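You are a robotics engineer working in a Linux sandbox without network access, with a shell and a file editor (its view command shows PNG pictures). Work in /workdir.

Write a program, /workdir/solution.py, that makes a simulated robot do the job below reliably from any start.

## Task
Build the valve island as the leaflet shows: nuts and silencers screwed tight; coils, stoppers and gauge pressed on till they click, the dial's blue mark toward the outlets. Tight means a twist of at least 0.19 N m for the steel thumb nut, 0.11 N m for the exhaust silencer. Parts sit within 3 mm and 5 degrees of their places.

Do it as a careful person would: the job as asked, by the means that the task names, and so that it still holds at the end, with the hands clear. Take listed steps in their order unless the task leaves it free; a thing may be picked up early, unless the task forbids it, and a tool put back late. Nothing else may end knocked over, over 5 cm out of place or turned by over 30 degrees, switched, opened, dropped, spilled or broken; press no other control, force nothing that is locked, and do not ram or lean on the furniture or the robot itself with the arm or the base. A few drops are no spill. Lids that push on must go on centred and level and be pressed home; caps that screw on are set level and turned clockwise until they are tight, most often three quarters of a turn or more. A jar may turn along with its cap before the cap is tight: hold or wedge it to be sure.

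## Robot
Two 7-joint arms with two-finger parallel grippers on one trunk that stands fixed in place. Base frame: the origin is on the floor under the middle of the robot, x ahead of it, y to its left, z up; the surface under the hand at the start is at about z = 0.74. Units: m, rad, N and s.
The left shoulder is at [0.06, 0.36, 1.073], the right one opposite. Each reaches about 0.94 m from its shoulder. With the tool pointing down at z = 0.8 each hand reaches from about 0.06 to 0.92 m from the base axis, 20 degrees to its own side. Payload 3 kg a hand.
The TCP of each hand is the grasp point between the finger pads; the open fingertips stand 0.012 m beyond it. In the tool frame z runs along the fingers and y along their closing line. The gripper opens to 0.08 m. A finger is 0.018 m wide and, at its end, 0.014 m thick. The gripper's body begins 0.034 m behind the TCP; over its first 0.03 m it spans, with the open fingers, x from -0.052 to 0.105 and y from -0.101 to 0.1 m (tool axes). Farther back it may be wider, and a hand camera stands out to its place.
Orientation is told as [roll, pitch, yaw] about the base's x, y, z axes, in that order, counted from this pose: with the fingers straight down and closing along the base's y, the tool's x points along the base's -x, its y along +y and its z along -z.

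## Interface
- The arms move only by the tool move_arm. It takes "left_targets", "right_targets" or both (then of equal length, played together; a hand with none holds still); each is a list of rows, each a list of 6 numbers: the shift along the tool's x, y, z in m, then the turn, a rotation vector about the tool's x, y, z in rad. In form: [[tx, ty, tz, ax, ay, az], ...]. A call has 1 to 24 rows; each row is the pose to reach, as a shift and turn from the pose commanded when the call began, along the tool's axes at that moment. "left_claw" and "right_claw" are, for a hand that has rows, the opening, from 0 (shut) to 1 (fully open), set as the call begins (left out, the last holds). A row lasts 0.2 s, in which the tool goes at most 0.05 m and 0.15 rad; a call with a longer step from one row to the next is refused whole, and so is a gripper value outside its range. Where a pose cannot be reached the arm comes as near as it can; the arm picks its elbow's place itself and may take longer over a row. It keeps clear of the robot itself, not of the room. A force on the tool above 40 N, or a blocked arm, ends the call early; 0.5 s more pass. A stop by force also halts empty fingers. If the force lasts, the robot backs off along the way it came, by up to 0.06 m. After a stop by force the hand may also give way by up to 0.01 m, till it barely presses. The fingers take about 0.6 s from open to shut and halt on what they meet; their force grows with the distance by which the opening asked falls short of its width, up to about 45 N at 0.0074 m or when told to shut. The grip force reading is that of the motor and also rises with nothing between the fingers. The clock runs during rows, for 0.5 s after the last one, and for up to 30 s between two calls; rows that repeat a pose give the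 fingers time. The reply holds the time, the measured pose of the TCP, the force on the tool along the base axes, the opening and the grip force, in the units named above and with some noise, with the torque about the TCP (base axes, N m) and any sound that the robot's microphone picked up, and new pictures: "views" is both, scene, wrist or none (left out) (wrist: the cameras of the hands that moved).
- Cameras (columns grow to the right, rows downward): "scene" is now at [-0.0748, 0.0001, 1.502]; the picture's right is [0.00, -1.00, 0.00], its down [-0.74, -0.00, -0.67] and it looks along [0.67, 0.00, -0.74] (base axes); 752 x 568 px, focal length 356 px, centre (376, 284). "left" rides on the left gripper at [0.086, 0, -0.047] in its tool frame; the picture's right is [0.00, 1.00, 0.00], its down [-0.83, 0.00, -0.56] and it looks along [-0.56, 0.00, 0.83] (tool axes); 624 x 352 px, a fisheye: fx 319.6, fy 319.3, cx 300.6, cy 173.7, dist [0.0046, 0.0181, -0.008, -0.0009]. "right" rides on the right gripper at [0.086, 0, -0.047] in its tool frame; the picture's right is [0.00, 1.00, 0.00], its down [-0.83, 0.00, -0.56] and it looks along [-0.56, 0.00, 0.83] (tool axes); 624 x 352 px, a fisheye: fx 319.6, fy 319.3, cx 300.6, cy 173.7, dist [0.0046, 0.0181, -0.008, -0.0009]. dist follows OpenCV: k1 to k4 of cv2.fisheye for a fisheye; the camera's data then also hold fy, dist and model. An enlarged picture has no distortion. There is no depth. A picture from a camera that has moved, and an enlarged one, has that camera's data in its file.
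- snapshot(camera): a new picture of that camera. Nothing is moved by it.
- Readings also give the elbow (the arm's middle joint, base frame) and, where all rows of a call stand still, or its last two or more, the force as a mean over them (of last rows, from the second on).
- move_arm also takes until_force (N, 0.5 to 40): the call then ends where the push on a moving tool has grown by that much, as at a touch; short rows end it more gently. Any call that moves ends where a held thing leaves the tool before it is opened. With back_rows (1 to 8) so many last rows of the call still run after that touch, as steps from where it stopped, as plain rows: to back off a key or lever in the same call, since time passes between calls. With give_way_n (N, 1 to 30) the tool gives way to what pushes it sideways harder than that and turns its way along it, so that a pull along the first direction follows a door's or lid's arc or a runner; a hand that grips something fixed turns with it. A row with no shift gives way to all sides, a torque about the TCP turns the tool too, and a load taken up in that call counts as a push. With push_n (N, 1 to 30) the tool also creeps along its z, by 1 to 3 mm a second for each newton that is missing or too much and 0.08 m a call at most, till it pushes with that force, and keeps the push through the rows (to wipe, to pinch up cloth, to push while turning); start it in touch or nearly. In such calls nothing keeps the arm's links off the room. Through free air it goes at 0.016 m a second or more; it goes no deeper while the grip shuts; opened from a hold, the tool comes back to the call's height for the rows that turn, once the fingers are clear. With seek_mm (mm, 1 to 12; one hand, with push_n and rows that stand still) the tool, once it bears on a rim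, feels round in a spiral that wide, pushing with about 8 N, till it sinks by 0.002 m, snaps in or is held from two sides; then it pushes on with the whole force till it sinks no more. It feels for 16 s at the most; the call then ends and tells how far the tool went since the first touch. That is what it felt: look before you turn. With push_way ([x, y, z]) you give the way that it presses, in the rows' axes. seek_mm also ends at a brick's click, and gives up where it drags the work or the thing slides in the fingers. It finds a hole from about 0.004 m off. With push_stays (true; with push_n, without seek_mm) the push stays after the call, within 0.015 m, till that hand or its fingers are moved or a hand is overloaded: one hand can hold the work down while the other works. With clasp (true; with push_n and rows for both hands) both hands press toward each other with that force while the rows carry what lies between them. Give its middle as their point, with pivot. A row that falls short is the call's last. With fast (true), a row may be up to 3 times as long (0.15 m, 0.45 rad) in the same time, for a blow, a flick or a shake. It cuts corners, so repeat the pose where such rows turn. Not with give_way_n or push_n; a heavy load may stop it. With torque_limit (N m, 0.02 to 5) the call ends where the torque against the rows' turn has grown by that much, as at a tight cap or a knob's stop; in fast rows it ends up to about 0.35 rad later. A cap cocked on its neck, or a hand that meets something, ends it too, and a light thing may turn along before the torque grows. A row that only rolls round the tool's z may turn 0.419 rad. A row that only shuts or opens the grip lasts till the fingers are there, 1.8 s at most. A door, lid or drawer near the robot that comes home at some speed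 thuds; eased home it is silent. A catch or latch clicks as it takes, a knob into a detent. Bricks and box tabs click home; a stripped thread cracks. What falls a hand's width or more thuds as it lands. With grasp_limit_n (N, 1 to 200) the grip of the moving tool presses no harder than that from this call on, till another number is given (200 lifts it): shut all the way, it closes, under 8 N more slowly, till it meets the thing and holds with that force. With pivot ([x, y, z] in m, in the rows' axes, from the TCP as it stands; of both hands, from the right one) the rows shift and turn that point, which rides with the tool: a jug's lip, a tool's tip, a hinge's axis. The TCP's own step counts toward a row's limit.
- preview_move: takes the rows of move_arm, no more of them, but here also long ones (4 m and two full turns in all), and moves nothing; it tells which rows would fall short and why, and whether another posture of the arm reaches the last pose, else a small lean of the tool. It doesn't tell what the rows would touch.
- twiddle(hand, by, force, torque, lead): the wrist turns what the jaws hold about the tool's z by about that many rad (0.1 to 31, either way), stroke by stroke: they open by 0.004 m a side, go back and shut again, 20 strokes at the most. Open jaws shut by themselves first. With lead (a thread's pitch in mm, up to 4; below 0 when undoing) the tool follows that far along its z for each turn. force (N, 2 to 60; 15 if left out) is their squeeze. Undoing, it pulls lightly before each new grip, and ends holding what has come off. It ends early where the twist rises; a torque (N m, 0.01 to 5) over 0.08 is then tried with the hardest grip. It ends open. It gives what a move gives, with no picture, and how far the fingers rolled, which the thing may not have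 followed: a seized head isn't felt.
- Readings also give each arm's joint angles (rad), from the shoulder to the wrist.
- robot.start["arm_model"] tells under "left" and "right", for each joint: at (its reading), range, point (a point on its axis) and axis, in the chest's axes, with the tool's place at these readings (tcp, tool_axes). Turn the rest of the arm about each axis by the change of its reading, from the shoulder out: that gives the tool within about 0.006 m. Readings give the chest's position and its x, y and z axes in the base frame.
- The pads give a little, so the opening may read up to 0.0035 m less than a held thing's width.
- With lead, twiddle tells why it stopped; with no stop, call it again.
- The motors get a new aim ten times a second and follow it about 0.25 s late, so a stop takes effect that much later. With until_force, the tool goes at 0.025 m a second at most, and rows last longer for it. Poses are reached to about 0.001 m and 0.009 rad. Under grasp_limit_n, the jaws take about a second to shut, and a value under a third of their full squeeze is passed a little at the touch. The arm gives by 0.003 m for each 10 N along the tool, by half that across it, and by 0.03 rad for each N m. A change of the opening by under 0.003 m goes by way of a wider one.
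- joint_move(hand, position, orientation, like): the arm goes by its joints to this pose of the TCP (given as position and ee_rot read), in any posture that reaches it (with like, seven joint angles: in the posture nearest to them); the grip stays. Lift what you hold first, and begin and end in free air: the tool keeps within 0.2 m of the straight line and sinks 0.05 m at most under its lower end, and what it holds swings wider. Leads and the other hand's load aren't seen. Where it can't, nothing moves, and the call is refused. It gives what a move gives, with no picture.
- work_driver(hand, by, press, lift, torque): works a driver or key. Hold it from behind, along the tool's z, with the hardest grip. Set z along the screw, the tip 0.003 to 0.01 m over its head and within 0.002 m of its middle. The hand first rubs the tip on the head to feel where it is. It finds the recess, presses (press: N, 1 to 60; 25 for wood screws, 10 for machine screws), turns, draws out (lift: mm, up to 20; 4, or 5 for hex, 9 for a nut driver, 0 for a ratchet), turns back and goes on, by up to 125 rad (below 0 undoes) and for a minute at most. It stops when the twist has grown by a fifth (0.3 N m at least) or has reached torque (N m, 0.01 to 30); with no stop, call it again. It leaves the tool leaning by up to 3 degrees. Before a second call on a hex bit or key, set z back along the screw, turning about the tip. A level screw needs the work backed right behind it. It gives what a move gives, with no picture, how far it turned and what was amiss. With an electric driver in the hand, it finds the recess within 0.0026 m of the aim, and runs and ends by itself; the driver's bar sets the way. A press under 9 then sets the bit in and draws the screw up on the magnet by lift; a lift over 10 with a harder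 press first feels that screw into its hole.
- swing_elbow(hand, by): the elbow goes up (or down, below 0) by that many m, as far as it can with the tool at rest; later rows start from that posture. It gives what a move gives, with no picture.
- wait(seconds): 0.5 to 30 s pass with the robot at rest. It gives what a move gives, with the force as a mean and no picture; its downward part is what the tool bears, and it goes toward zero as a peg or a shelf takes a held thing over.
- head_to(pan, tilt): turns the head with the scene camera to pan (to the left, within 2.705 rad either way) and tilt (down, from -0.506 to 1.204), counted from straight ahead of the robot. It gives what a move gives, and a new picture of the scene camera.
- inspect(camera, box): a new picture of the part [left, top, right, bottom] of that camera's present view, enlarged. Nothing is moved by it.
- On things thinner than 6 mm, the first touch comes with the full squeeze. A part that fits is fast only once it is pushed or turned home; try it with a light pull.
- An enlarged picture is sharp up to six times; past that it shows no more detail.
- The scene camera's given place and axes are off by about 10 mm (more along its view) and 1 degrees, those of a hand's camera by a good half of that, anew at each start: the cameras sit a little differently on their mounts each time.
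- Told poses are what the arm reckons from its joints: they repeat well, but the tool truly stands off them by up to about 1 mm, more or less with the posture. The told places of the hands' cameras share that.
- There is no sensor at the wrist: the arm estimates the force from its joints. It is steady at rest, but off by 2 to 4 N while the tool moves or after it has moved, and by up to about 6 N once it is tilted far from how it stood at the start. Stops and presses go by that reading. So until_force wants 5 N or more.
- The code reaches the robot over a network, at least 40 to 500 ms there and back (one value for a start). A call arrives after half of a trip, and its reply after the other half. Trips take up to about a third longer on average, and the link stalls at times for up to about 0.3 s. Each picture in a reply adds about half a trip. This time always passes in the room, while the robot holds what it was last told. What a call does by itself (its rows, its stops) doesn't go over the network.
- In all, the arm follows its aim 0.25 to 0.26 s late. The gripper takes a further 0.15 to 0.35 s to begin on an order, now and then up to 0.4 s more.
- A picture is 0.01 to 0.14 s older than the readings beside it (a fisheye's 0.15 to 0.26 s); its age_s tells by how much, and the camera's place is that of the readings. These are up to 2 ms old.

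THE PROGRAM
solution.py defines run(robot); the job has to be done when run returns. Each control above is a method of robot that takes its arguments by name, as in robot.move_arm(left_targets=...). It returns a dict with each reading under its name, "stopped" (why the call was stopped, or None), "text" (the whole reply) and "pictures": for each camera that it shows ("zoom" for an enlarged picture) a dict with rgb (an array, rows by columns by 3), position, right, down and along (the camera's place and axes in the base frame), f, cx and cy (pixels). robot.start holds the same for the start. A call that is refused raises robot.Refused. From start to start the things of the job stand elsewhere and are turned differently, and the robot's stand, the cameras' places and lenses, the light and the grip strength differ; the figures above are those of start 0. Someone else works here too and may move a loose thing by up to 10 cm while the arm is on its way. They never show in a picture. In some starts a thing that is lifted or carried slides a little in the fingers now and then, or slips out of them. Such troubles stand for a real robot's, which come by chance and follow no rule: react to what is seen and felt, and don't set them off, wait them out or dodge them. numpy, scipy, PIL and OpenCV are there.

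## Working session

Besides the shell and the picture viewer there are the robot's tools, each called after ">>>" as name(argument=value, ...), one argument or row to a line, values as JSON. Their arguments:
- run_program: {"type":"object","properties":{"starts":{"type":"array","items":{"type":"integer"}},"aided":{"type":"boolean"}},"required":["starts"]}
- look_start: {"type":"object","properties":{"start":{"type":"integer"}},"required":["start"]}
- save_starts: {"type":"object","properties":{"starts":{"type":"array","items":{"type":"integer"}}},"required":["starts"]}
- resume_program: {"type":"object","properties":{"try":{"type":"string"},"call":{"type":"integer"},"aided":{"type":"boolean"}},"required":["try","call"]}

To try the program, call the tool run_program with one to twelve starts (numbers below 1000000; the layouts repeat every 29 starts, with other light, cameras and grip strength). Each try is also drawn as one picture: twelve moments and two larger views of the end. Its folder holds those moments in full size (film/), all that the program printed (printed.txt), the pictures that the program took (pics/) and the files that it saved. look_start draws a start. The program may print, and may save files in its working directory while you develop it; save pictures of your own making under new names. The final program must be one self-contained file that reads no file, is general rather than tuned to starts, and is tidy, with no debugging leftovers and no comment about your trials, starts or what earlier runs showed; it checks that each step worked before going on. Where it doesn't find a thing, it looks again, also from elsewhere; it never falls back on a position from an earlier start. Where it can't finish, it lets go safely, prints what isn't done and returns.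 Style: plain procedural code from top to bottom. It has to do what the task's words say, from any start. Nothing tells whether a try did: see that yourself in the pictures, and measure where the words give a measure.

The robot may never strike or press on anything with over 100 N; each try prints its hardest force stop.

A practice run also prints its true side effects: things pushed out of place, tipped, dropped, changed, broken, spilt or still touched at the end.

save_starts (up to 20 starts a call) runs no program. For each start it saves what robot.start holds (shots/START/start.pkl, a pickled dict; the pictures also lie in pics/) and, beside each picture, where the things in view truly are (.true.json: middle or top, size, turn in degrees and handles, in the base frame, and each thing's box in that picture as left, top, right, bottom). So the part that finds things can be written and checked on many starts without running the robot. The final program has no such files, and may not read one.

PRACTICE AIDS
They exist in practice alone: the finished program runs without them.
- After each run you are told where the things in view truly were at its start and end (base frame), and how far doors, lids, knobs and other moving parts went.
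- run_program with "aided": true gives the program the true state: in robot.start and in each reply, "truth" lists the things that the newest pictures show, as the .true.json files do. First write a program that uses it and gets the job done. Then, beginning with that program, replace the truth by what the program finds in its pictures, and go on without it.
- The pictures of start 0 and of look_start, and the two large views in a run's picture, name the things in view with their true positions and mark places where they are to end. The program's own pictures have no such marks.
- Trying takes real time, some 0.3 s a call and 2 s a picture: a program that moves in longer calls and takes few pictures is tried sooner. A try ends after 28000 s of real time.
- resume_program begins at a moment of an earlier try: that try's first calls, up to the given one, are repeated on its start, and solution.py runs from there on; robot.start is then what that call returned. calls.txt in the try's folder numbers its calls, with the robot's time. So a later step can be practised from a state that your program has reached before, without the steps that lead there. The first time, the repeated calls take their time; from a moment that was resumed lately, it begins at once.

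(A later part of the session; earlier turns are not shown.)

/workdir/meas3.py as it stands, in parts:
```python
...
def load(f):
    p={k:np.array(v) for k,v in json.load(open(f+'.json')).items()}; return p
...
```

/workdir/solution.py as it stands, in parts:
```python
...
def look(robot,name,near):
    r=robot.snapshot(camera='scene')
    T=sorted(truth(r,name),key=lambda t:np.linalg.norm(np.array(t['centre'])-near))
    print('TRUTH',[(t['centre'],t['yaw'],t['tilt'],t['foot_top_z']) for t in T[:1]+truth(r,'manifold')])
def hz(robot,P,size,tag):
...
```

View /workdir/v/m.png

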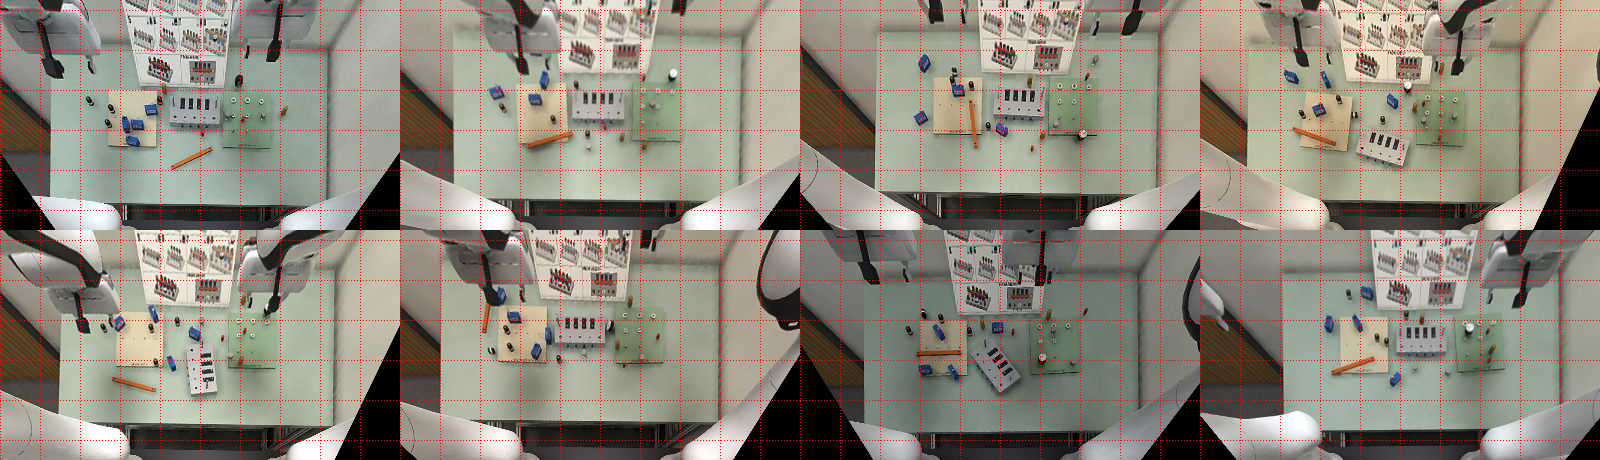

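```bash
cd /workdir
mkdir -p src dev; cat > build.py <<'EOF'
import sys,glob
txt='\n\n'.join(open(f).read().rstrip('\n')+'\n' for f in sorted(glob.glob('/workdir/src/*.py')))
open('/workdir/lib.py','w').write(txt)
for f in sys.argv[1:]: txt+='\n\n'+open('/workdir/dev/'+f+'.py').read()
open('/workdir/solution.py','w').write(txt)
compile(txt,'solution.py','exec')
EOF
cat > src/a_base.py <<'EOF'
"""Build the valve island: valves, clamp bar, nuts, silencers, coils, stoppers, gauge.

Every thing on the bench has a small solid model, which is matched to the
pictures first by its colours and then by its edges. The same models give a
height map that keeps the hands clear. A part that cannot be taken from above
by a hand that also reaches its seat is first stood up on a free spot.

Poses are 4 x 4 matrices in the base frame; lengths are in metres, except in
the model tables, which are in millimetres.
"""
from types import SimpleNamespace

import cv2
import numpy as np
from scipy.spatial.transform import Rotation

MM = 0.001
DEG = np.pi / 180
TABLE = 0.74
HANDS = ("left", "right")
UP = np.array([0.0, 0.0, 1.0])

# What is known during a run: the robot, its readings, the cameras and the things.
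S = SimpleNamespace()


class Trouble(Exception):
    """A step did not work; the text tells what was seen or felt."""


# ---------------------------------------------------------------- geometry

def frame(position=(0, 0, 0), rotation=np.eye(3)):
    """Pose, or array of poses, from positions and rotation matrices."""
    position, rotation = np.asarray(position, float), np.asarray(rotation, float)
    pose = np.zeros(np.broadcast_shapes(position.shape[:-1], rotation.shape[:-2]) + (4, 4))
    pose[..., :3, :3], pose[..., :3, 3], pose[..., 3, 3] = rotation, position, 1
    return pose


def shift(x=0.0, y=0.0, z=0.0):
    return frame(np.stack(np.broadcast_arrays(x, y, z), -1))


def turn(x=0.0, y=0.0, z=0.0):
    """Pure rotation by the rotation vector (x, y, z)."""
    vector = np.stack(np.broadcast_arrays(x, y, z), -1).astype(float)
    matrices = Rotation.from_rotvec(vector.reshape(-1, 3)).as_matrix()
    return frame(rotation=matrices.reshape(vector.shape + (3,)))


def twist(six):
    """Pose from a shift and a rotation vector."""
    six = np.moveaxis(np.asarray(six, float), -1, 0)
    return shift(*six[:3]) @ turn(*six[3:])


def untwist(pose):
    turns = Rotation.from_matrix(pose[..., :3, :3].reshape(-1, 3, 3)).as_rotvec()
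    return np.concatenate([pose[..., :3, 3], turns.reshape(pose.shape[:-2] + (3,))], -1)


def inverse(pose):
    back = np.swapaxes(pose[..., :3, :3], -1, -2)
    return frame(-(back @ pose[..., :3, 3:])[..., 0], back)


def moved(pose, points):
    """Points (n, 3) as carried by a pose or by each of an array of poses."""
    return points @ np.swapaxes(pose[..., :3, :3], -1, -2) + pose[..., None, :3, 3]


def length(vectors):
    return np.linalg.norm(vectors, axis=-1)


def unit(vectors):
    return vectors / np.maximum(length(vectors), 1e-12)[..., None]


def tilt(pose):
    """Angle between a pose's z axis and the vertical."""
    return np.arccos(np.clip(pose[..., 2, 2], -1, 1))


def heading(pose):
    return np.arctan2(pose[..., 1, 0], pose[..., 0, 0])


def wrapped(angle):
    return (angle + np.pi) % (2 * np.pi) - np.pi


def blend(start, end, share):
    """Poses on the straight way from start to end."""
    return start @ twist(np.multiply.outer(share, untwist(inverse(start) @ end)))


def grid(*axes):
    return [a.ravel() for a in np.meshgrid(*axes, indexing="ij")]


def circle(count):
    return np.arange(count) * 2 * np.pi / count


def cells(low, high, spacing):
    """Middles of equal cells, no wider than spacing, that fill low..high."""
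    count = max(1, int(np.ceil((high - low) / spacing)))
    return low + (np.arange(count) + 0.5) * (high - low) / count


DOWN = turn(y=np.pi)
EOF
cat > src/d_arm.py <<'EOF'
# ---------------------------------------------------------------- arm kinematics

def arm_frames(hand, joints):
    """Tool poses, joint axes and joint places for joint angles (n, 7)."""
    model = S.arm_model[hand]
    rotation = np.tile(np.eye(3), (len(joints), 1, 1))
    offset = np.tile(S.chest, (len(joints), 1))
    axes, places = [], []
    for axis, point, angle in zip(model.axis, model.point, (joints - model.at).T):
        axes.append(rotation @ axis)
        places.append(rotation @ point + offset)
        cross = np.cross(np.eye(3), axis)
        angle = angle[:, None, None]
        rotation = rotation @ (np.eye(3) + np.sin(angle) * cross + (1 - np.cos(angle)) * (cross @ cross))
        offset = places[-1] - rotation @ point
    tool = frame(rotation @ model.tcp + offset, rotation @ model.tool_axes.T)
    return tool, np.stack(axes, 1), np.stack(places, 1)


def joint_room(hand):
    """Usable joint ranges: short of the stops and of the fully stretched elbow."""
    low, high = S.arm_model[hand].range.T + np.array([[0.1], [-0.1]])
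    low[3] = 0.53
    return low, high


def solve_from(hand, goals, joints):
    """Damped least-squares inverse kinematics from given first guesses."""
    low, high = joint_room(hand)
    joints = np.clip(joints, low, high)
    busy = np.arange(len(goals))
    reached = np.zeros(len(goals), bool)
    for step in range(45):
        now = joints[busy]
        tool, axes, places = arm_frames(hand, now)
        miss = goals[busy, :3, 3] - tool[:, :3, 3]
        skew = untwist(goals[busy] @ inverse(tool))[:, 3:]
        error = np.concatenate([miss, 0.3 * skew], 1)
        reached[busy] = length(error) < 0.4 * MM
        jacobian = np.concatenate([np.cross(axes, tool[:, None, :3, 3] - places), 0.3 * axes], 2)
        relax = np.maximum(low + 0.35 - now, 0) - np.maximum(now - high + 0.35, 0)
        relax[:, 2] -= 0.15 * now[:, 2]
        relax *= step < 15
        error -= (relax[:, None] @ jacobian)[:, 0]
        jacobian *= np.where((now <= low) | (now >= high), 0.3, 1)[..., None]
        square = np.swapaxes(jacobian, 1, 2) @ jacobian + 1e-4 * np.eye(6)
        change = (jacobian @ np.linalg.solve(square, error[..., None]))[..., 0] + relax
        change *= np.minimum(1, 0.5 / np.maximum(abs(change).max(1), 1e-9))[:, None]
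        go_on = ~reached[busy] | (step < 12)
        joints[busy[go_on]] = np.clip(now + change, low, high)[go_on]
        busy = busy[go_on]
        if not len(busy):
            break
    return joints, reached


def posture_cost(hand, joints):
    """Near zero for an easy posture; grows near the stops and with a swung elbow."""
    low, high = joint_room(hand)
    near_stop = np.maximum(0, 0.4 - np.minimum(joints - low, high - joints)) / 0.4
    return (near_stop ** 2).sum(1) + 0.5 * joints[:, 2] ** 2 + 0.1 * joints[:, 4] ** 2


def postures(hand, goals):
    """Joint angles for each goal and their cost, which is infinite out of reach."""
    model = S.arm_model[hand]
    best, cost = np.tile(model.at, (len(goals), 1)), np.full(len(goals), np.inf)
    away = goals[:, :3, 3] - S.chest - model.point[0]
    wrist = length(away - 0.207 * goals[:, :3, 2])
    guess = np.tile([0, 0.5, 0, 1.7, 0, 0.9, 0], (len(goals), 1))
    guess[:, 0] = np.arctan2(away[:, 1], away[:, 0]) * model.axis[0, 2]
    tool, axes, _ = arm_frames(hand, guess)
    roll = (untwist(goals @ inverse(tool))[:, 3:] * axes[:, 6]).sum(1)
    middle = model.range[6].mean()
    roll = wrapped(roll - middle)
    for swing, other_way in ((0, 0), (0, 1), (0.9, 0), (-0.9, 0)):
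        todo = np.flatnonzero((cost > 1) & (wrist < 0.81) & ((abs(roll) > 2.2) | (not other_way)))
        if not len(todo):
            continue
        guess[:, 6] = middle + roll - other_way * 2 * np.pi * np.sign(roll)
        guess[:, 2], guess[:, 4] = swing, -swing
        joints, reached = solve_from(hand, goals[todo], guess[todo])
        new = np.where(reached & arm_is_clear(hand, joints), posture_cost(hand, joints), np.inf)
        better = new < cost[todo]
        best[todo[better]], cost[todo[better]] = joints[better], new[better]
    return best, cost


# ---------------------------------------------------------------- keeping clear

MAP_CORNER = np.array([0.1, -1.0])
MAP_SIZE = (1200, 2000)
MARGINS = (1, 2, 4, 7, 12)


def map_cell(points):
    """Flat index of the 1 mm map cell under each point."""
    row = np.clip(((points[..., 0] - MAP_CORNER[0]) / MM).astype(int), 0, MAP_SIZE[0] - 1)
    column = np.clip(((points[..., 1] - MAP_CORNER[1]) / MM).astype(int), 0, MAP_SIZE[1] - 1)
    return row * MAP_SIZE[1] + column


def chart(without=()):
    """Make the height map of the bench, and copies of it widened by each margin."""
    heights = np.full(MAP_SIZE, TABLE, np.float32)
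    for thing in S.things:
        if thing.pose is not None and not any(thing is other for other in without):
            points = moved(thing.pose, shape(thing.kind).skin)
            np.maximum.at(heights.reshape(-1), map_cell(points), points[:, 2].astype(np.float32))
    heights = cv2.morphologyEx(heights, cv2.MORPH_CLOSE, np.ones((3, 3), np.uint8))
    if S.leaflet.pose is not None:
        back, right = ((S.leaflet.pose[:2, 3] + WALLS - MAP_CORNER) / MM).astype(int)
        heights[back:], heights[:, :max(right, 0)] = 2.0, 2.0
    S.heights = heights.reshape(-1)
    S.widened = [cv2.dilate(heights, cv2.getStructuringElement(cv2.MORPH_ELLIPSE, (2 * m + 1,) * 2)).reshape(-1)
                 for m in MARGINS]
    S.roomy = cv2.dilate(heights, np.ones((41, 41), np.uint8)).reshape(-1)


def box_points(x, y, z, spacing):
    """Points on the faces, edges and corners of a box given in millimetres."""
    axes = [np.linspace(a, b, max(2, int(np.ceil((b - a) / spacing)) + 1)) for a, b in (x, y, z)]
    points = np.stack(grid(*axes), 1)
    outer = ((points == points.min(0)) | (points == points.max(0))).any(1)
    return points[outer] * MM


def hand_points(opening, closing=None):
    """Outline of the hand, with all that the fingers sweep between two openings."""
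    outer, inner = opening / 2 / MM, (opening if closing is None else closing) / 2 / MM
    finger = np.vstack([box_points((-9, 9), (inner, outer + 15), (-9, 11.5), 6),
                        box_points((-10, 10), (outer + 12, outer + 21), (-18, -17), 7),
                        box_points((-11, 11), (outer + 12, outer + 27), (-27, -25), 7)])
    return np.vstack([finger, finger * [1, -1, 1]] + [box_points(*box) for box in HAND_BODY])


def clearance(poses, points):
    """The widest margin (mm) that points carried by each pose keep sideways; 0 if none."""
    margin = np.zeros(len(poses))
    for first in range(0, len(poses), 200):
        world = moved(poses[first:first + 200].astype(np.float32), points.astype(np.float32))
        cell = map_cell(world)
        for width, heights in zip(MARGINS, S.widened):
            margin[first:first + 200][(world[..., 2] - heights[cell]).min(1) > 0.7 * MM] = width
    return margin


def arm_is_clear(hand, joints):
    """Whether wrist and forearm stay off the bench and the things on it."""
    _, axes, places = arm_frames(hand, joints)
    wrist, elbow = places[:, 5], places[:, 3]
    middles = np.stack([wrist + 0.06 * axes[:, 5], wrist - 0.06 * axes[:, 5], places[:, 6],
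                        wrist + 0.3 * (elbow - wrist), wrist + 0.6 * (elbow - wrist), elbow], 1)
    ball = unit(np.array([d for d in zip(*grid([-1, 0, 1], [-1, 0, 1], [-1, 0])) if any(d)], float))
    points = (middles[:, :, None] + 0.06 * ball).reshape(len(joints), -1, 3)
    return (points[..., 2] > S.roomy[map_cell(points)]).all(1)


# ---------------------------------------------------------------- moving

def note(reply):
    """Keep the readings of a reply."""
    for hand in HANDS:
        angles = Rotation.from_euler("xyz", reply[hand + "_ee_rot"]).as_matrix()
        S.tool[hand] = frame(reply[hand + "_position"], angles) @ DOWN
        S.joints[hand] = np.array(reply[hand + "_joint angles"])
        S.width[hand] = reply[hand + "_width"]
    S.heard += [line for line in reply["text"].splitlines() if line.startswith("heard")]
    return reply


def play(hand, poses, opening=None, **options):
    """One call of move_arm through these tool poses. Tracks the commanded pose."""
    rows = untwist(inverse(S.aim[hand]) @ poses)
    options[hand + "_targets"] = rows.tolist()
    if opening is not None:
        options[hand + "_claw"] = float(np.clip(opening / 0.08, 0, 1))
    reply = note(S.robot.move_arm(**options))
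    off = untwist(inverse(poses[-1]) @ S.tool[hand])
    on_track = not reply["stopped"] and length(off[:3]) < 2.5 * MM and length(off[3:]) < 0.025
    S.aim[hand] = blend(poses[-1], S.tool[hand], 0.3) if on_track else S.tool[hand]
    return reply


def follow(hand, way, speed=0.046, opening=None, **options):
    """Go along a densely given way in even rows, and come to rest at its end."""
    way = np.concatenate([S.aim[hand][None], way])
    steps = untwist(inverse(way[:-1]) @ way[1:])
    effort = np.r_[0, np.cumsum(np.maximum(length(steps[:, :3]) / speed, length(steps[:, 3:]) / 0.135) + 1e-9)]
    marks = np.interp(np.linspace(0, effort[-1], int(effort[-1]) + 2)[1:], effort, np.arange(len(way)))
    before = np.minimum(marks.astype(int), len(steps) - 1)
    poses = way[before] @ twist(steps[before] * (marks - before)[:, None])
    poses = np.concatenate([poses, poses[-1:]])
    while True:
        count = len(poses) if len(poses) <= 22 else 20
        if count < len(poses) or len(poses) > 1:
            poses = np.concatenate([blend(S.aim[hand], poses[0], np.array([0.5])), poses]) \
                if length(untwist(inverse(S.aim[hand]) @ poses[0]) / [.05, .05, .05, .15, .15, .15]) > 0.98 \
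                and length(S.aim[hand][:3, 3] - way[0, :3, 3]) > 0 else poses
        reply = play(hand, poses[:count], opening, **options)
        poses = poses[count:]
        if reply["stopped"] or not len(poses) or "out of reach" in reply["text"]:
            return reply


def off_goal(hand, goal):
    off = untwist(inverse(goal) @ S.tool[hand])
    return length(off[:3]) > 3 * MM or length(off[3:]) > 0.03


def glide(hand, goal, speed=0.046, opening=None):
    """Straight move through free air."""
    reply = follow(hand, goal[None], speed, opening)
    if reply["stopped"] or off_goal(hand, goal):
        raise Trouble(f"the {hand} hand did not arrive ({reply['stopped'] or 'short of its goal'})")


def touch(hand, goal, force=6.0):
    """Slow straight move that ends at a touch. Tells whether it did."""
    return bool(follow(hand, goal[None], 5 * MM, until_force=force)["stopped"])


def set_fingers(hand, opening, force=None, rows=1):
    options = {} if force is None else {"grasp_limit_n": force}
    return play(hand, np.tile(S.aim[hand], (rows, 1, 1)), opening, **options)


def free_way(hand, goal, joints, points):
    """A way to the goal: straight for the joints, and arched as high as it must be."""
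    share = np.linspace(0, 1, 61)[1:]
    way = arm_frames(hand, S.joints[hand] + np.outer(share, joints - S.joints[hand]))[0]
    way = way @ blend(np.eye(4), inverse(way[-1]) @ goal, share)
    inward = unit((S.chest + S.arm_model[hand].point[0] - way[:, :3, 3]) * [1, 1, 0])
    arch = np.minimum(1, np.minimum(share, 1 - share) / 0.15)[:, None]
    best, most = way, -1
    for rise, pull in ((0, 0), (0.03, 0.01), (0.03, 0.06), (0.07, 0.03), (0.07, 0.12), (0.13, 0.1), (0.1, 0.2)):
        arched = frame(arch * (rise * UP + pull * inward)) @ way
        margins = clearance(shift(z=-10 * MM) @ arched, points)
        worth = np.sort(margins)[:12].sum()
        if worth > most:
            best, most = arched, worth
        if margins.min() >= min(MARGINS[-1], max(margins[[0, -1]].min(), 1)):
            return arched
    return best


def travel(hand, goal, joints=None, opening=None):
    """Take the hand, and what it holds, clear of everything to a pose in free air."""
    if joints is None:
        found, cost = postures(hand, goal[None])
        if np.isinf(cost[0]):
            raise Trouble(f"the {hand} hand cannot reach a pose that it needs")
        joints = found[0]
    other = HANDS[hand == "left"]
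    if goal is not PARKED[hand] and length(S.tool[other][:3, 3] - PARKED[other][:3, 3]) > 0.03:
        travel(other, PARKED[other])
    held = S.held[hand]
    chart(without=[held.part] if held else [])
    points = hand_points(max(S.width[hand], opening or 0), S.width[hand])
    if held:
        points = np.vstack([points, moved(held.pose, shape(held.part.kind).points)])
    reply = follow(hand, free_way(hand, goal, joints, points), opening=opening)
    if reply["stopped"]:
        raise Trouble(f"the {hand} hand was stopped on its way ({reply['stopped']})")
    if off_goal(hand, goal) or abs(S.joints[hand] - joints).max() > 0.7:
        angles = Rotation.from_matrix((goal @ DOWN)[:3, :3]).as_euler("xyz")
        note(S.robot.joint_move(hand=hand, position=goal[:3, 3].tolist(), orientation=angles.tolist(),
                                like=joints.tolist()))
        S.aim[hand] = blend(goal, S.tool[hand], 0.3)
        if off_goal(hand, goal):
            S.aim[hand] = S.tool[hand]
            raise Trouble(f"the {hand} hand did not arrive")


PARKED = {"left": shift(0.41, 0.47, 0.93) @ DOWN, "right": shift(0.41, -0.43, 0.93) @ DOWN}
EOF
python3 - <<'EOF'
s=open('/workdir/src/d_arm.py').read()
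a=s.index('def follow('); b=s.index('def off_goal')
s=s[:a]+'''def rows_along(way, speed):
    """Even rows along a way of poses, and for each the index of the pose that it has passed."""
    steps = untwist(inverse(way[:-1]) @ way[1:])
    effort = np.r_[0, np.cumsum(np.maximum(length(steps[:, :3]) / speed, length(steps[:, 3:]) / 0.14) + 1e-9)]
    marks = np.interp(np.linspace(0, effort[-1], int(effort[-1]) + 2)[1:], effort, np.arange(len(way)))
    passed = np.minimum(marks.astype(int), len(steps) - 1)
    return way[passed] @ twist(steps[passed] * (marks - passed)[:, None]), passed


def follow(hand, way, speed=0.046, opening=None, **options):
    """Go along a way of poses and come to rest at its end."""
    while True:
        poses, passed = rows_along(np.concatenate([S.aim[hand][None], way]), speed)
        if len(poses) <= 21:
            return play(hand, np.concatenate([poses, poses[-1:]]), opening, **options)
        reply = play(hand, poses[:20], opening, **options)
        if reply["stopped"] or "out of reach" in reply["text"]:
            return reply
        way = way[passed[19]:]


'''+s[b:]
open('/workdir/src/d_arm.py','w').write(s)
EOF
cat > src/b_models.py <<'EOF'
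# ---------------------------------------------------------------- models (millimetres)

def drum(z0, z1, r0, r1, paint, x=0, y=0):
    """Cylinder or cone frustum along z."""
    r = max(r0, r1)
    return SimpleNamespace(low=np.array([x - r, y - r, z0]) * MM, high=np.array([x + r, y + r, z1]) * MM,
                           radii=(r0 * MM, r1 * MM), paint=paint)


def block(x, y, z, paint):
    low, high = np.array([x, y, z], float).T * MM
    return SimpleNamespace(low=low, high=high, radii=None, paint=paint)


# The manifold's origin lies on its top face, amid the gaskets; +y points away from the outlets.
PLATE = 26 * MM
STATIONS = (-60, -20, 20, 60)
STUDS = (-102, 102)
EXHAUSTS = (-95, 95)
AUXILIARIES = (-48, 48)
STUD_ROW, PORT_ROW, STEM = -14, -66, 14
LEAFLET_LEAN = 30 * DEG
WALLS = np.array([0.21, -0.72])

# A part's origin is the middle of its foot; +z is up when it is fitted.
SOLIDS = {
    "manifold": [block((-122, 122), (-93, 37), (-26, 0), "plate")]
    + [block((x - 10.8, x + 10.8), (-26.8, 26.8), (0, 0.05), "black") for x in STATIONS]
    + [drum(0, 8.5, 2.5, 2.5, "plain", x, y) for x in STATIONS for y in (-20, 20)]
    + [drum(0, 50, 4, 4, "plain", x, STUD_ROW) for x in STUDS]
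    + [drum(0, 0.05, r, r, "hole", x, PORT_ROW) for x, r in ((-95, 7), (-48, 4.5), (0, 5.5), (48, 4.5), (95, 7))]
    + [block((x - 4, x + 4), (-100, -93), (-17, -9), "plain") for x in STATIONS],
    "valve": [block((-12, 12), (-28, 28), (0, 30), "blue"),
              block((-12.05, 12.05), (-19, 19), (14, 25), "label"),
              drum(30, 44.5, 4.5, 4.5, "steel", 0, STEM), drum(44.5, 46, 4.5, 3, "steel", 0, STEM)],
    "bar": [block((-114, 114), (-9, 9), (0, 8), "orange")]
    + [drum(-0.05, 8.05, 5, 5, "hole", x) for x in STUDS],
    "nut": [drum(0, 2.2, 9, 9, "steel"), drum(2.2, 13, 7.5, 7.5, "steel"), drum(13, 25, 12.6, 12.6, "steel"),
            drum(-0.05, 0, 4.6, 4.6, "hole")],
    "silencer": [drum(0, 1.5, 5, 6.4, "brass"), drum(1.5, 9, 6.4, 6.4, "brass"), drum(9, 16, 12, 12, "hexagon"),
                 drum(16, 37, 10, 10, "brown"), drum(37, 40, 10, 8, "brown")],
    "coil": [drum(0, 8, 12, 12, "black"), drum(8, 14.5, 12, 12, "white"), drum(14.5, 22, 12, 12, "black"),
             drum(22, 24.5, 12, 10, "black"), drum(24.5, 25, 3, 3, "amber")],
    "stopper": [drum(0, 1.3, 2.8, 4, "red"), drum(1.3, 10, 4, 4, "red"), drum(10, 25, 7.3, 7.3, "red"),
                drum(25, 26, 7.3, 6.2, "red")],
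    "gauge": [drum(0, 10, 5, 5, "brass"), drum(10, 16, 8, 8, "hexagon"), drum(16, 32, 21, 21, "black"),
              drum(32, 32.05, 19, 19, "white")],
    "left mat": [block((-140, 140), (-120, 120), (0, 8), "beige")]
    + [drum(8, 14, 3, 3, "plain", 0, y) for y in (-84, -28, 28, 84)],
    "right mat": [block((-140, 140), (-120, 120), (0, 8), "green")]
    + [drum(8, 14, 11, 11, "white", 90, y) for y in (-70, 0, 70)]
    + [drum(8, 14, 9, 9, "white", 16, y) for y in (0, 70)]
    + [drum(8, 18, 4, 4, "plain", -61, y) for y in (0, 70)],
    "leaflet": [block((0, 2), (-210, 210), (0, 297), "white")],
}

# Boxes (x, y, z, spacing of check points) round the hand's body, its camera and its flange, in the tool frame.
HAND_BODY = [((-17, 17), (-101, 101), (-52, -34), 8), ((-32, 32), (-104, 104), (-110, -62), 16),
             ((-53, -30), (-30, 30), (-95, -42), 10), ((72, 100), (-22, 22), (-60, -44), 9),
             ((30, 114), (-22, 22), (-95, -66), 14), ((-50, 50), (-50, 50), (-170, -105), 25)]


def surface(solid, spacing):
    """Points on a solid, their normals and the area that each stands for."""
    low, high = solid.low, solid.high
    patches = []
    if solid.radii is None:
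        for axis, side in zip(*grid([0, 1, 2], [-1, 1])):
            spans = [cells(low[k], high[k], spacing) for k in range(3)]
            spans[axis] = [high[axis] if side > 0 else low[axis]]
            patches.append((np.stack(grid(*spans), 1), side * np.eye(3)[axis], np.delete(high - low, axis).prod()))
    else:
        (r0, r1), middle = solid.radii, (low + high) * [0.5, 0.5, 0]
        angle, z = grid(circle(max(6, int(np.pi * (r0 + r1) / spacing))), cells(low[2], high[2], spacing))
        out = np.stack([np.cos(angle), np.sin(angle), 0 * angle], 1)
        side = middle + out * np.interp(z, [low[2], high[2]], [r0, r1])[:, None] + np.outer(z, UP)
        patches.append((side, unit(out * (high[2] - low[2]) + (r0 - r1) * UP),
                        np.pi * (r0 + r1) * np.hypot(high[2] - low[2], r0 - r1)))
        for z, r, way in ((low[2], r0, -1), (high[2], r1, 1)):
            k = np.arange(max(3, int(np.pi * r * r / spacing ** 2))) + 0.5
            disc = r * np.sqrt(k / len(k))[:, None] * np.stack([np.cos(2.4 * k), np.sin(2.4 * k), 0 * k], 1)
            patches.append((middle + disc + z * UP, way * UP, np.pi * r * r))
    return (np.vstack([p for p, _, _ in patches]), np.vstack([np.broadcast_to(n, p.shape) for p, n, _ in patches]),
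            np.concatenate([np.full(len(p), area / len(p)) for p, _, area in patches]))


def rims(solid, spacing):
    """Points on a solid's sharp edges, and the edges' directions there."""
    low, high = solid.low, solid.high
    lines = []
    if solid.radii is None:
        for axis in np.flatnonzero(high - low > MM):
            spans = [[low[k], high[k]] for k in range(3)]
            spans[axis] = cells(low[axis] + 0.5 * MM, high[axis] - 0.5 * MM, spacing)
            lines.append((np.stack(grid(*spans), 1), np.eye(3)[axis]))
    else:
        for z, r in zip((low[2], high[2]), solid.radii):
            angle = circle(max(16, int(2 * np.pi * r / spacing)))
            out = np.stack([np.cos(angle), np.sin(angle), 0 * angle], 1)
            lines.append(((low + high) * [0.5, 0.5, 0] + r * out + z * UP, np.cross(UP, out)))
    return np.vstack([p for p, _ in lines]), np.vstack([np.broadcast_to(t, p.shape) for p, t in lines])


def pierce(solid, eye, rays):
    """Distance along each ray to a solid (infinite for a miss) and the normal there."""
    rays = np.where(abs(rays) < 1e-9, 1e-9, rays)
    bounds = (solid.low - eye) / rays, (solid.high - eye) / rays
    enter, leave = np.minimum(*bounds), np.maximum(*bounds)
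    if solid.radii is None:
        depth = enter.max(1)
        normals = -np.sign(rays) * (enter == depth[:, None])
        return np.where((depth < leave.min(1)) & (depth > 0), depth, np.inf), normals
    slope = (solid.radii[1] - solid.radii[0]) / (solid.high[2] - solid.low[2])
    off = (eye - (solid.low + solid.high) / 2)[..., :2]
    radius = solid.radii[0] + slope * (eye[..., 2] - solid.low[2])
    a = (rays[:, :2] ** 2).sum(1) - (slope * rays[:, 2]) ** 2
    b = (rays[:, :2] * off).sum(1) - slope * radius * rays[:, 2]
    c = (off ** 2).sum(-1) - radius ** 2
    root = b * b - a * c
    side = (-b - np.sqrt(np.maximum(root, 0))) / np.where(abs(a) < 1e-15, 1e-15, a)
    cap = enter[:, 2]
    on_cap = (a * cap + 2 * b) * cap + c <= 0
    on_side = (root > 0) & (side > cap) & (side < leave[:, 2])
    depth = np.where(on_cap, cap, np.where(on_side, side, np.inf))
    normals = unit(np.c_[unit(off + side[:, None] * rays[:, :2]), np.full(len(rays), -slope)])
    normals[on_cap] = -np.sign(rays[on_cap, 2:]) * UP
    return np.where(depth > 0, depth, np.inf), normals


def cast(bodies, eye, rays):
    """What rays meet first among (solids, pose) pairs: distance, body number, paint and normal."""
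    depth, body = np.full(len(rays), np.inf), np.full(len(rays), -1)
    paint, normal = np.full(len(rays), "", "U8"), np.zeros((len(rays), 3))
    for number, (solids, pose) in enumerate(bodies):
        local_eye, local_rays = (eye - pose[:3, 3]) @ pose[:3, :3], rays @ pose[:3, :3]
        for solid in solids:
            to_middle = (solid.low + solid.high) / 2 - local_eye
            miss = (to_middle ** 2).sum(-1) - (to_middle * local_rays).sum(1) ** 2
            near = np.flatnonzero(miss < ((solid.high - solid.low) ** 2).sum() / 4)
            if len(near):
                new, normals = pierce(solid, local_eye if local_eye.ndim == 1 else local_eye[near], local_rays[near])
                first = new < depth[near]
                hit = near[first]
                depth[hit], body[hit], paint[hit] = new[first], number, solid.paint
                normal[hit] = normals[first] @ pose[:3, :3].T
    return depth, body, paint, normal


SHAPES = {}
SIGHTLINES = unit(surface(block((-9, 9), (-9, 9), (-9, 9), ""), 4 * MM)[0])


def shape(kind):
    """Samples of a model: its skin for the map, coloured points for searching, edges for fitting."""
    if kind not in SHAPES:
        solids = SOLIDS[kind]
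        low, high = np.min([s.low for s in solids], 0), np.max([s.high for s in solids], 0)
        spacing = np.sqrt(sum(surface(s, 1.0)[2].sum() for s in solids) / (900 if kind == "manifold" else 400))
        samples = [surface(s, spacing) for s in solids]
        points, normals, areas = (np.concatenate(column) for column in zip(*samples))
        paints = np.concatenate([[s.paint] * len(sample[2]) for s, sample in zip(solids, samples)])
        rays = np.repeat(SIGHTLINES, len(points), 0)
        starts = np.tile(points + 0.01 * MM * normals, (len(SIGHTLINES), 1)) - rays
        open_air = cast([(solids, np.eye(4))], starts, rays)[0].reshape(len(SIGHTLINES), -1) > 1 - 0.01 * MM
        shown = open_air * np.maximum(0, -SIGHTLINES @ normals.T) * areas
        seen = shown.max(0) > 0
        edges = [rims(s, spacing / 4) for s in solids]
        skin = np.vstack([surface(s, 1.4 * MM)[0] for s in solids] + [rims(s, MM)[0] for s in solids])
        SHAPES[kind] = SimpleNamespace(
            middle=(low + high) / 2, radius=length(high - low) / 2, height=high[2], skin=skin,
            points=points[seen], paints=paints[seen], shown=shown[:, seen].astype(np.float32),
            edges=np.vstack([p for p, _ in edges]), tangents=np.vstack([t for _, t in edges]))
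    return SHAPES[kind]
EOF
cat > src/c_vision.py <<'EOF'
# ---------------------------------------------------------------- pictures

def as_view(camera, picture):
    """A picture with its camera's told pose, and the hands as they stood."""
    pose = frame(picture["position"], np.c_[picture["right"], picture["down"], picture["along"]])
    pose[:3, :3] = Rotation.from_matrix(pose[:3, :3]).as_matrix()
    return SimpleNamespace(camera=camera, rgb=picture["rgb"], told=pose, f=picture["f"],
                           centre=np.array([picture["cx"], picture["cy"]]) - 0.5,
                           tool=dict(S.tool), width=dict(S.width))


def eye_pose(view):
    """The camera's pose, corrected for how it sits on its mount."""
    return view.told @ twist(S.mount[view.camera])


def project(view, points):
    """Pixels of points given in the camera's own frame."""
    return view.centre + view.f * points[..., :2] / np.maximum(points[..., 2:], 1e-3)


def pixels_of(view, points):
    return project(view, moved(inverse(eye_pose(view)), points))


def rays_through(view, pixels):
    local = np.c_[(pixels - view.centre) / view.f, np.ones(len(pixels))]
    return unit(local) @ eye_pose(view)[:3, :3].T


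def photograph(camera, target, radius):
    """An enlarged picture of the ball of this radius round the target."""
    lens = S.lens[camera]
    pose = (S.tool[camera] @ lens.pose if camera in HANDS else lens.pose) @ twist(S.mount[camera])
    local = moved(inverse(pose), np.array([target]))[0]
    angle = np.arctan2(length(local[:2]), local[2])
    spread = np.arcsin(min(radius / length(local), 0.6))
    if camera in HANDS:
        middle, half = lens.centre + lens.f * angle * unit(local[:2]), lens.f * spread * np.ones(2)
    else:
        middle, half = project(lens, local), lens.f * radius / local[2] * lens.size / lens.size[0]
    half = np.minimum(half * max(1, lens.size[0] / 12 / half[0]), lens.size / 2)
    middle = np.clip(middle, half, lens.size - half)
    box = np.r_[middle - half, middle + half].round().astype(int).tolist()
    return as_view(camera, S.robot.inspect(camera=camera, box=box)["pictures"]["zoom"])
EOF
cat > src/e_job.py <<'EOF'
# ---------------------------------------------------------------- the job

def new_thing(kind, pose=None):
    thing = SimpleNamespace(kind=kind, pose=pose, seat=None)
    S.things.append(thing)
    return thing


def begin(robot):
    """Set up the state from the start readings."""
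    start = robot.start
    vars(S).clear()
    S.robot, S.chest, S.random = robot, np.array(start["chest position"]), np.random.default_rng(0)
    S.arm_model = {hand: SimpleNamespace(**{key: np.array(value) for key, value in start["arm_model"][hand].items()})
                   for hand in HANDS}
    for model in S.arm_model.values():
        model.axis, model.tool_axes = unit(model.axis), Rotation.from_matrix(model.tool_axes).as_matrix()
    S.tool, S.joints, S.width, S.heard, S.things = {}, {}, {}, [], []
    note(start)
    S.aim, S.held = dict(S.tool), dict.fromkeys(HANDS)
    S.lens, S.mount, S.white = {}, {}, {}
    for camera, picture in start["pictures"].items():
        view = as_view(camera, picture)
        pose = inverse(S.tool[camera]) @ view.told if camera in HANDS else view.told
        S.lens[camera] = SimpleNamespace(pose=pose, f=view.f, centre=view.centre,
                                         size=np.array(view.rgb.shape[1::-1]))
        S.mount[camera] = np.zeros(6)
    S.manifold, S.leaflet = new_thing("manifold"), new_thing("leaflet")
    S.mats = [new_thing("left mat"), new_thing("right mat")]
    chart()


def viewpoints(hand, target, distances, leans=(0, 0.3, 0.6), nods=(0,)):
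    """Reachable, clear tool poses whose camera sees the target, with their joints and costs."""
    yaw, lean, distance, nod = grid(circle(24), leans, distances, nods)
    poses = turn(z=yaw) @ turn(y=lean) @ DOWN
    eye = poses @ S.lens[hand].pose @ twist(S.mount[hand]) @ turn(x=nod)
    poses[:, :3, 3] = target - eye[:, :3, 3] - distance[:, None] * eye[:, :3, 2]
    poses = poses[clearance(shift(z=-0.02) @ poses, hand_points(0.08)) >= MARGINS[-1]]
    joints, cost = postures(hand, poses)
    good = cost < 1.5
    return poses[good], joints[good], cost[good]


def calibration_views(hand):
    """Pictures of the manifold from places that differ as much as the arm allows."""
    target = moved(S.manifold.pose, np.array([[0, -20 * MM, 0]]))[0]
    chart()
    poses, joints, cost = viewpoints(hand, target, (0.22, 0.28, 0.38), (-0.2, 0, 0.3, 0.6), (-0.15, 0.15))
    eyes = poses @ S.lens[hand].pose
    distance = length(eyes[:, :3, 3] - target)
    traits = np.c_[0.7 * poses[:, :3, 0], poses[:, :3, 2], 7 * distance]
    chosen = [int(np.argmin(cost + 4 * distance + length(poses[:, :3, 2] + UP) + poses[:, 0, 0]))]
    while len(chosen) < 5:
        novelty = length(traits[:, None] - traits[chosen]).min(1)
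        chosen.append(int(np.argmax(novelty - 0.3 * cost - distance)))
    views = []
    for k in sorted(chosen, key=lambda k: -joints[k, 6]):
        travel(hand, poses[k], joints[k])
        views.append(photograph(hand, target, 0.135))
    return views


def head_views():
    """The bench in four enlarged pictures of the head camera."""
    return [photograph("scene", [x, y, TABLE], radius)
            for x, y, radius in ((0.68, 0.05, 0.62), (0.68, 0.38, 0.3), (0.68, 0.03, 0.3), (0.68, -0.3, 0.3))]
EOF
cat > dev/hooks.py <<'EOF'
# ======== development hooks
import pickle as _pk, time as _time
np.set_printoptions(precision=4, suppress=True, linewidth=200)
_VIEWS = []
_photograph = photograph
def photograph(camera, target, radius):
    v = _photograph(camera, target, radius)
    v.target, v.radius = np.array(target), radius
    v.things = [(t.kind, None if t.pose is None else t.pose.copy()) for t in S.things]
    _VIEWS.append(v)
    return v
def _dump():
    st = {k: v for k, v in vars(S).items() if k not in ('robot', 'heights', 'widened', 'roomy')}
    for v in _VIEWS:
        for k in [k for k in vars(v) if k in ('colour', 'maps', 'tone')]: delattr(v, k)
    _pk.dump((st, _VIEWS), open('views.pkl', 'wb'))
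EOF
cat > dev/gather.py <<'EOF'
def run(robot):
    try:
        t0=_time.time()
        begin(robot)
        m=[t for t in robot.start['truth'] if 'manifold' in t['name']][0]
        S.manifold.pose=shift(*m['centre'][:2],0.766)@turn(z=m['yaw']*DEG)@shift(y=0.0315)
        for hand in HANDS: travel(hand,PARKED[hand])
        hv=head_views()
        v=hv[0]; g=v.rgb.astype(float)
        x,y=grid(np.arange(0.75,0.98,0.002),np.arange(-0.35,0.45,0.004)); uv=pixels_of(v,np.c_[x,y,0*x+TABLE]).round().astype(int)
        c=g[uv[:,1].clip(0,567),uv[:,0].clip(0,751)].reshape(115,-1,3); L=c.sum(2)
        d=np.maximum(np.minimum(L[4:]-L[2:-2],3*(L[:-4]-L[2:-2])),0); d=cv2.blur(np.minimum(d,120),(1,3))
        sc=cv2.blur(d,(100,1),borderType=cv2.BORDER_CONSTANT); i,j=np.unravel_index(sc.argmax(),sc.shape)
        S.leaflet.pose=shift(0.75+0.002*(i+2)-0.01,-0.35+0.004*j,TABLE)@turn(y=LEAFLET_LEAN); print('leaflet',S.leaflet.pose[:3,3])
        for hand,side in zip(HANDS,(1,-1)):
            calibration_views(hand)
            for x in (0.78,0.6):
                tg=np.array([x,S.leaflet.pose[1,3]-0.03+side*0.33,TABLE])
                P,J,C=viewpoints(hand,tg,(0.42,),(0,0.3))
                k=np.argmin(C+P[:,0,0]); travel(hand,P[k],J[k]); print(hand,J[k]-S.joints[hand]); photograph(hand,tg,0.25)
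        print('real',t0,_time.time()-t0)
    finally: _dump()
EOF
python3 build.py hooks gather; cat > fake.py <<'EOF'
import pickle,numpy as np
class Fake:
    def __init__(s,n): s.start=pickle.load(open(f'/workdir/shots/{n}/start.pkl','rb'))
EOF
python3 - <<'EOF'
import time
from lib import *; from fake import Fake
np.set_printoptions(precision=3,suppress=True,linewidth=200)
t=time.time(); begin(Fake(0)); print(time.time()-t)
for h in HANDS: print(untwist(inverse(S.tool[h])@arm_frames(h,S.joints[h][None])[0][0]), untwist(S.lens[h].pose))
G=np.array([shift(0.9396,-0.4342,0.7797)@turn(z=3.107)@turn(y=0.797)@DOWN, shift(.5,-.1,.95)@turn(z=1.5)@turn(y=.9)@DOWN,shift(0.7,-.43,.9)@turn(z=3.0)@DOWN,shift(0.94,-0.434,0.759)@turn(z=3.0)@turn(y=0.82)@DOWN,PARKED['right']])
print(*postures('right',G),sep='\n')
for k in SOLIDS:
    t=time.time(); s=shape(k); print(k,len(s.points),len(s.edges),len(s.skin),round(time.time()-t,2))
S.manifold.pose=shift(.725,.027,.766)@turn(z=-1.59); S.leaflet.pose=shift(.83,.09,TABLE)@turn(y=LEAFLET_LEAN)
t=time.time(); chart(); print('chart',time.time()-t, len(hand_points(.08)))
for h in HANDS:
    t=time.time(); P,J,C=viewpoints(h,np.array([.7,.03,.766]),(0.22, 0.28, 0.38), (-0.2, 0, 0.3, 0.6), (-0.15, 0.15)); print(len(P),time.time()-t)
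EOF
```

```text
0.20961546897888184
[-0.    -0.     0.    -0.    -0.     0.001] [ 0.086  0.    -0.046 -0.466 -0.468  1.519]
[-0.     0.     0.    -0.001 -0.001  0.002] [ 0.086 -0.001 -0.047 -0.468 -0.468  1.52 ]
[[-0.136  1.407  0.095  0.86  -0.056  0.082 -3.212]
 [ 0.81   0.433 -0.064  1.85  -0.542  1.591 -0.556]
 [-0.109  0.49   0.     1.845 -0.     0.807 -3.109]
 [-0.065  1.502 -0.065  0.745 -0.107  0.078 -2.939]
 [-0.198 -0.328 -0.     2.84  -0.     0.63  -0.198]]
[0.261 0.031 0.    0.686 0.575]
manifold 1139 1700 55608 0.54
valve 347 623 6912 0.07
bar 504 796 7902 0.06
nut 345 562 2300 0.09
silencer 262 610 3077 0.09
coil 259 675 3433 0.13
stopper 309 505 1184 0.08
gauge 308 580 5078 0.09
left mat 482 576 76236 0.06
right mat 504 664 79639 0.09
leaflet 466 464 132716 0.03
chart 0.17036747932434082 1336
437 0.20810651779174805
394 0.2162775993347168
```

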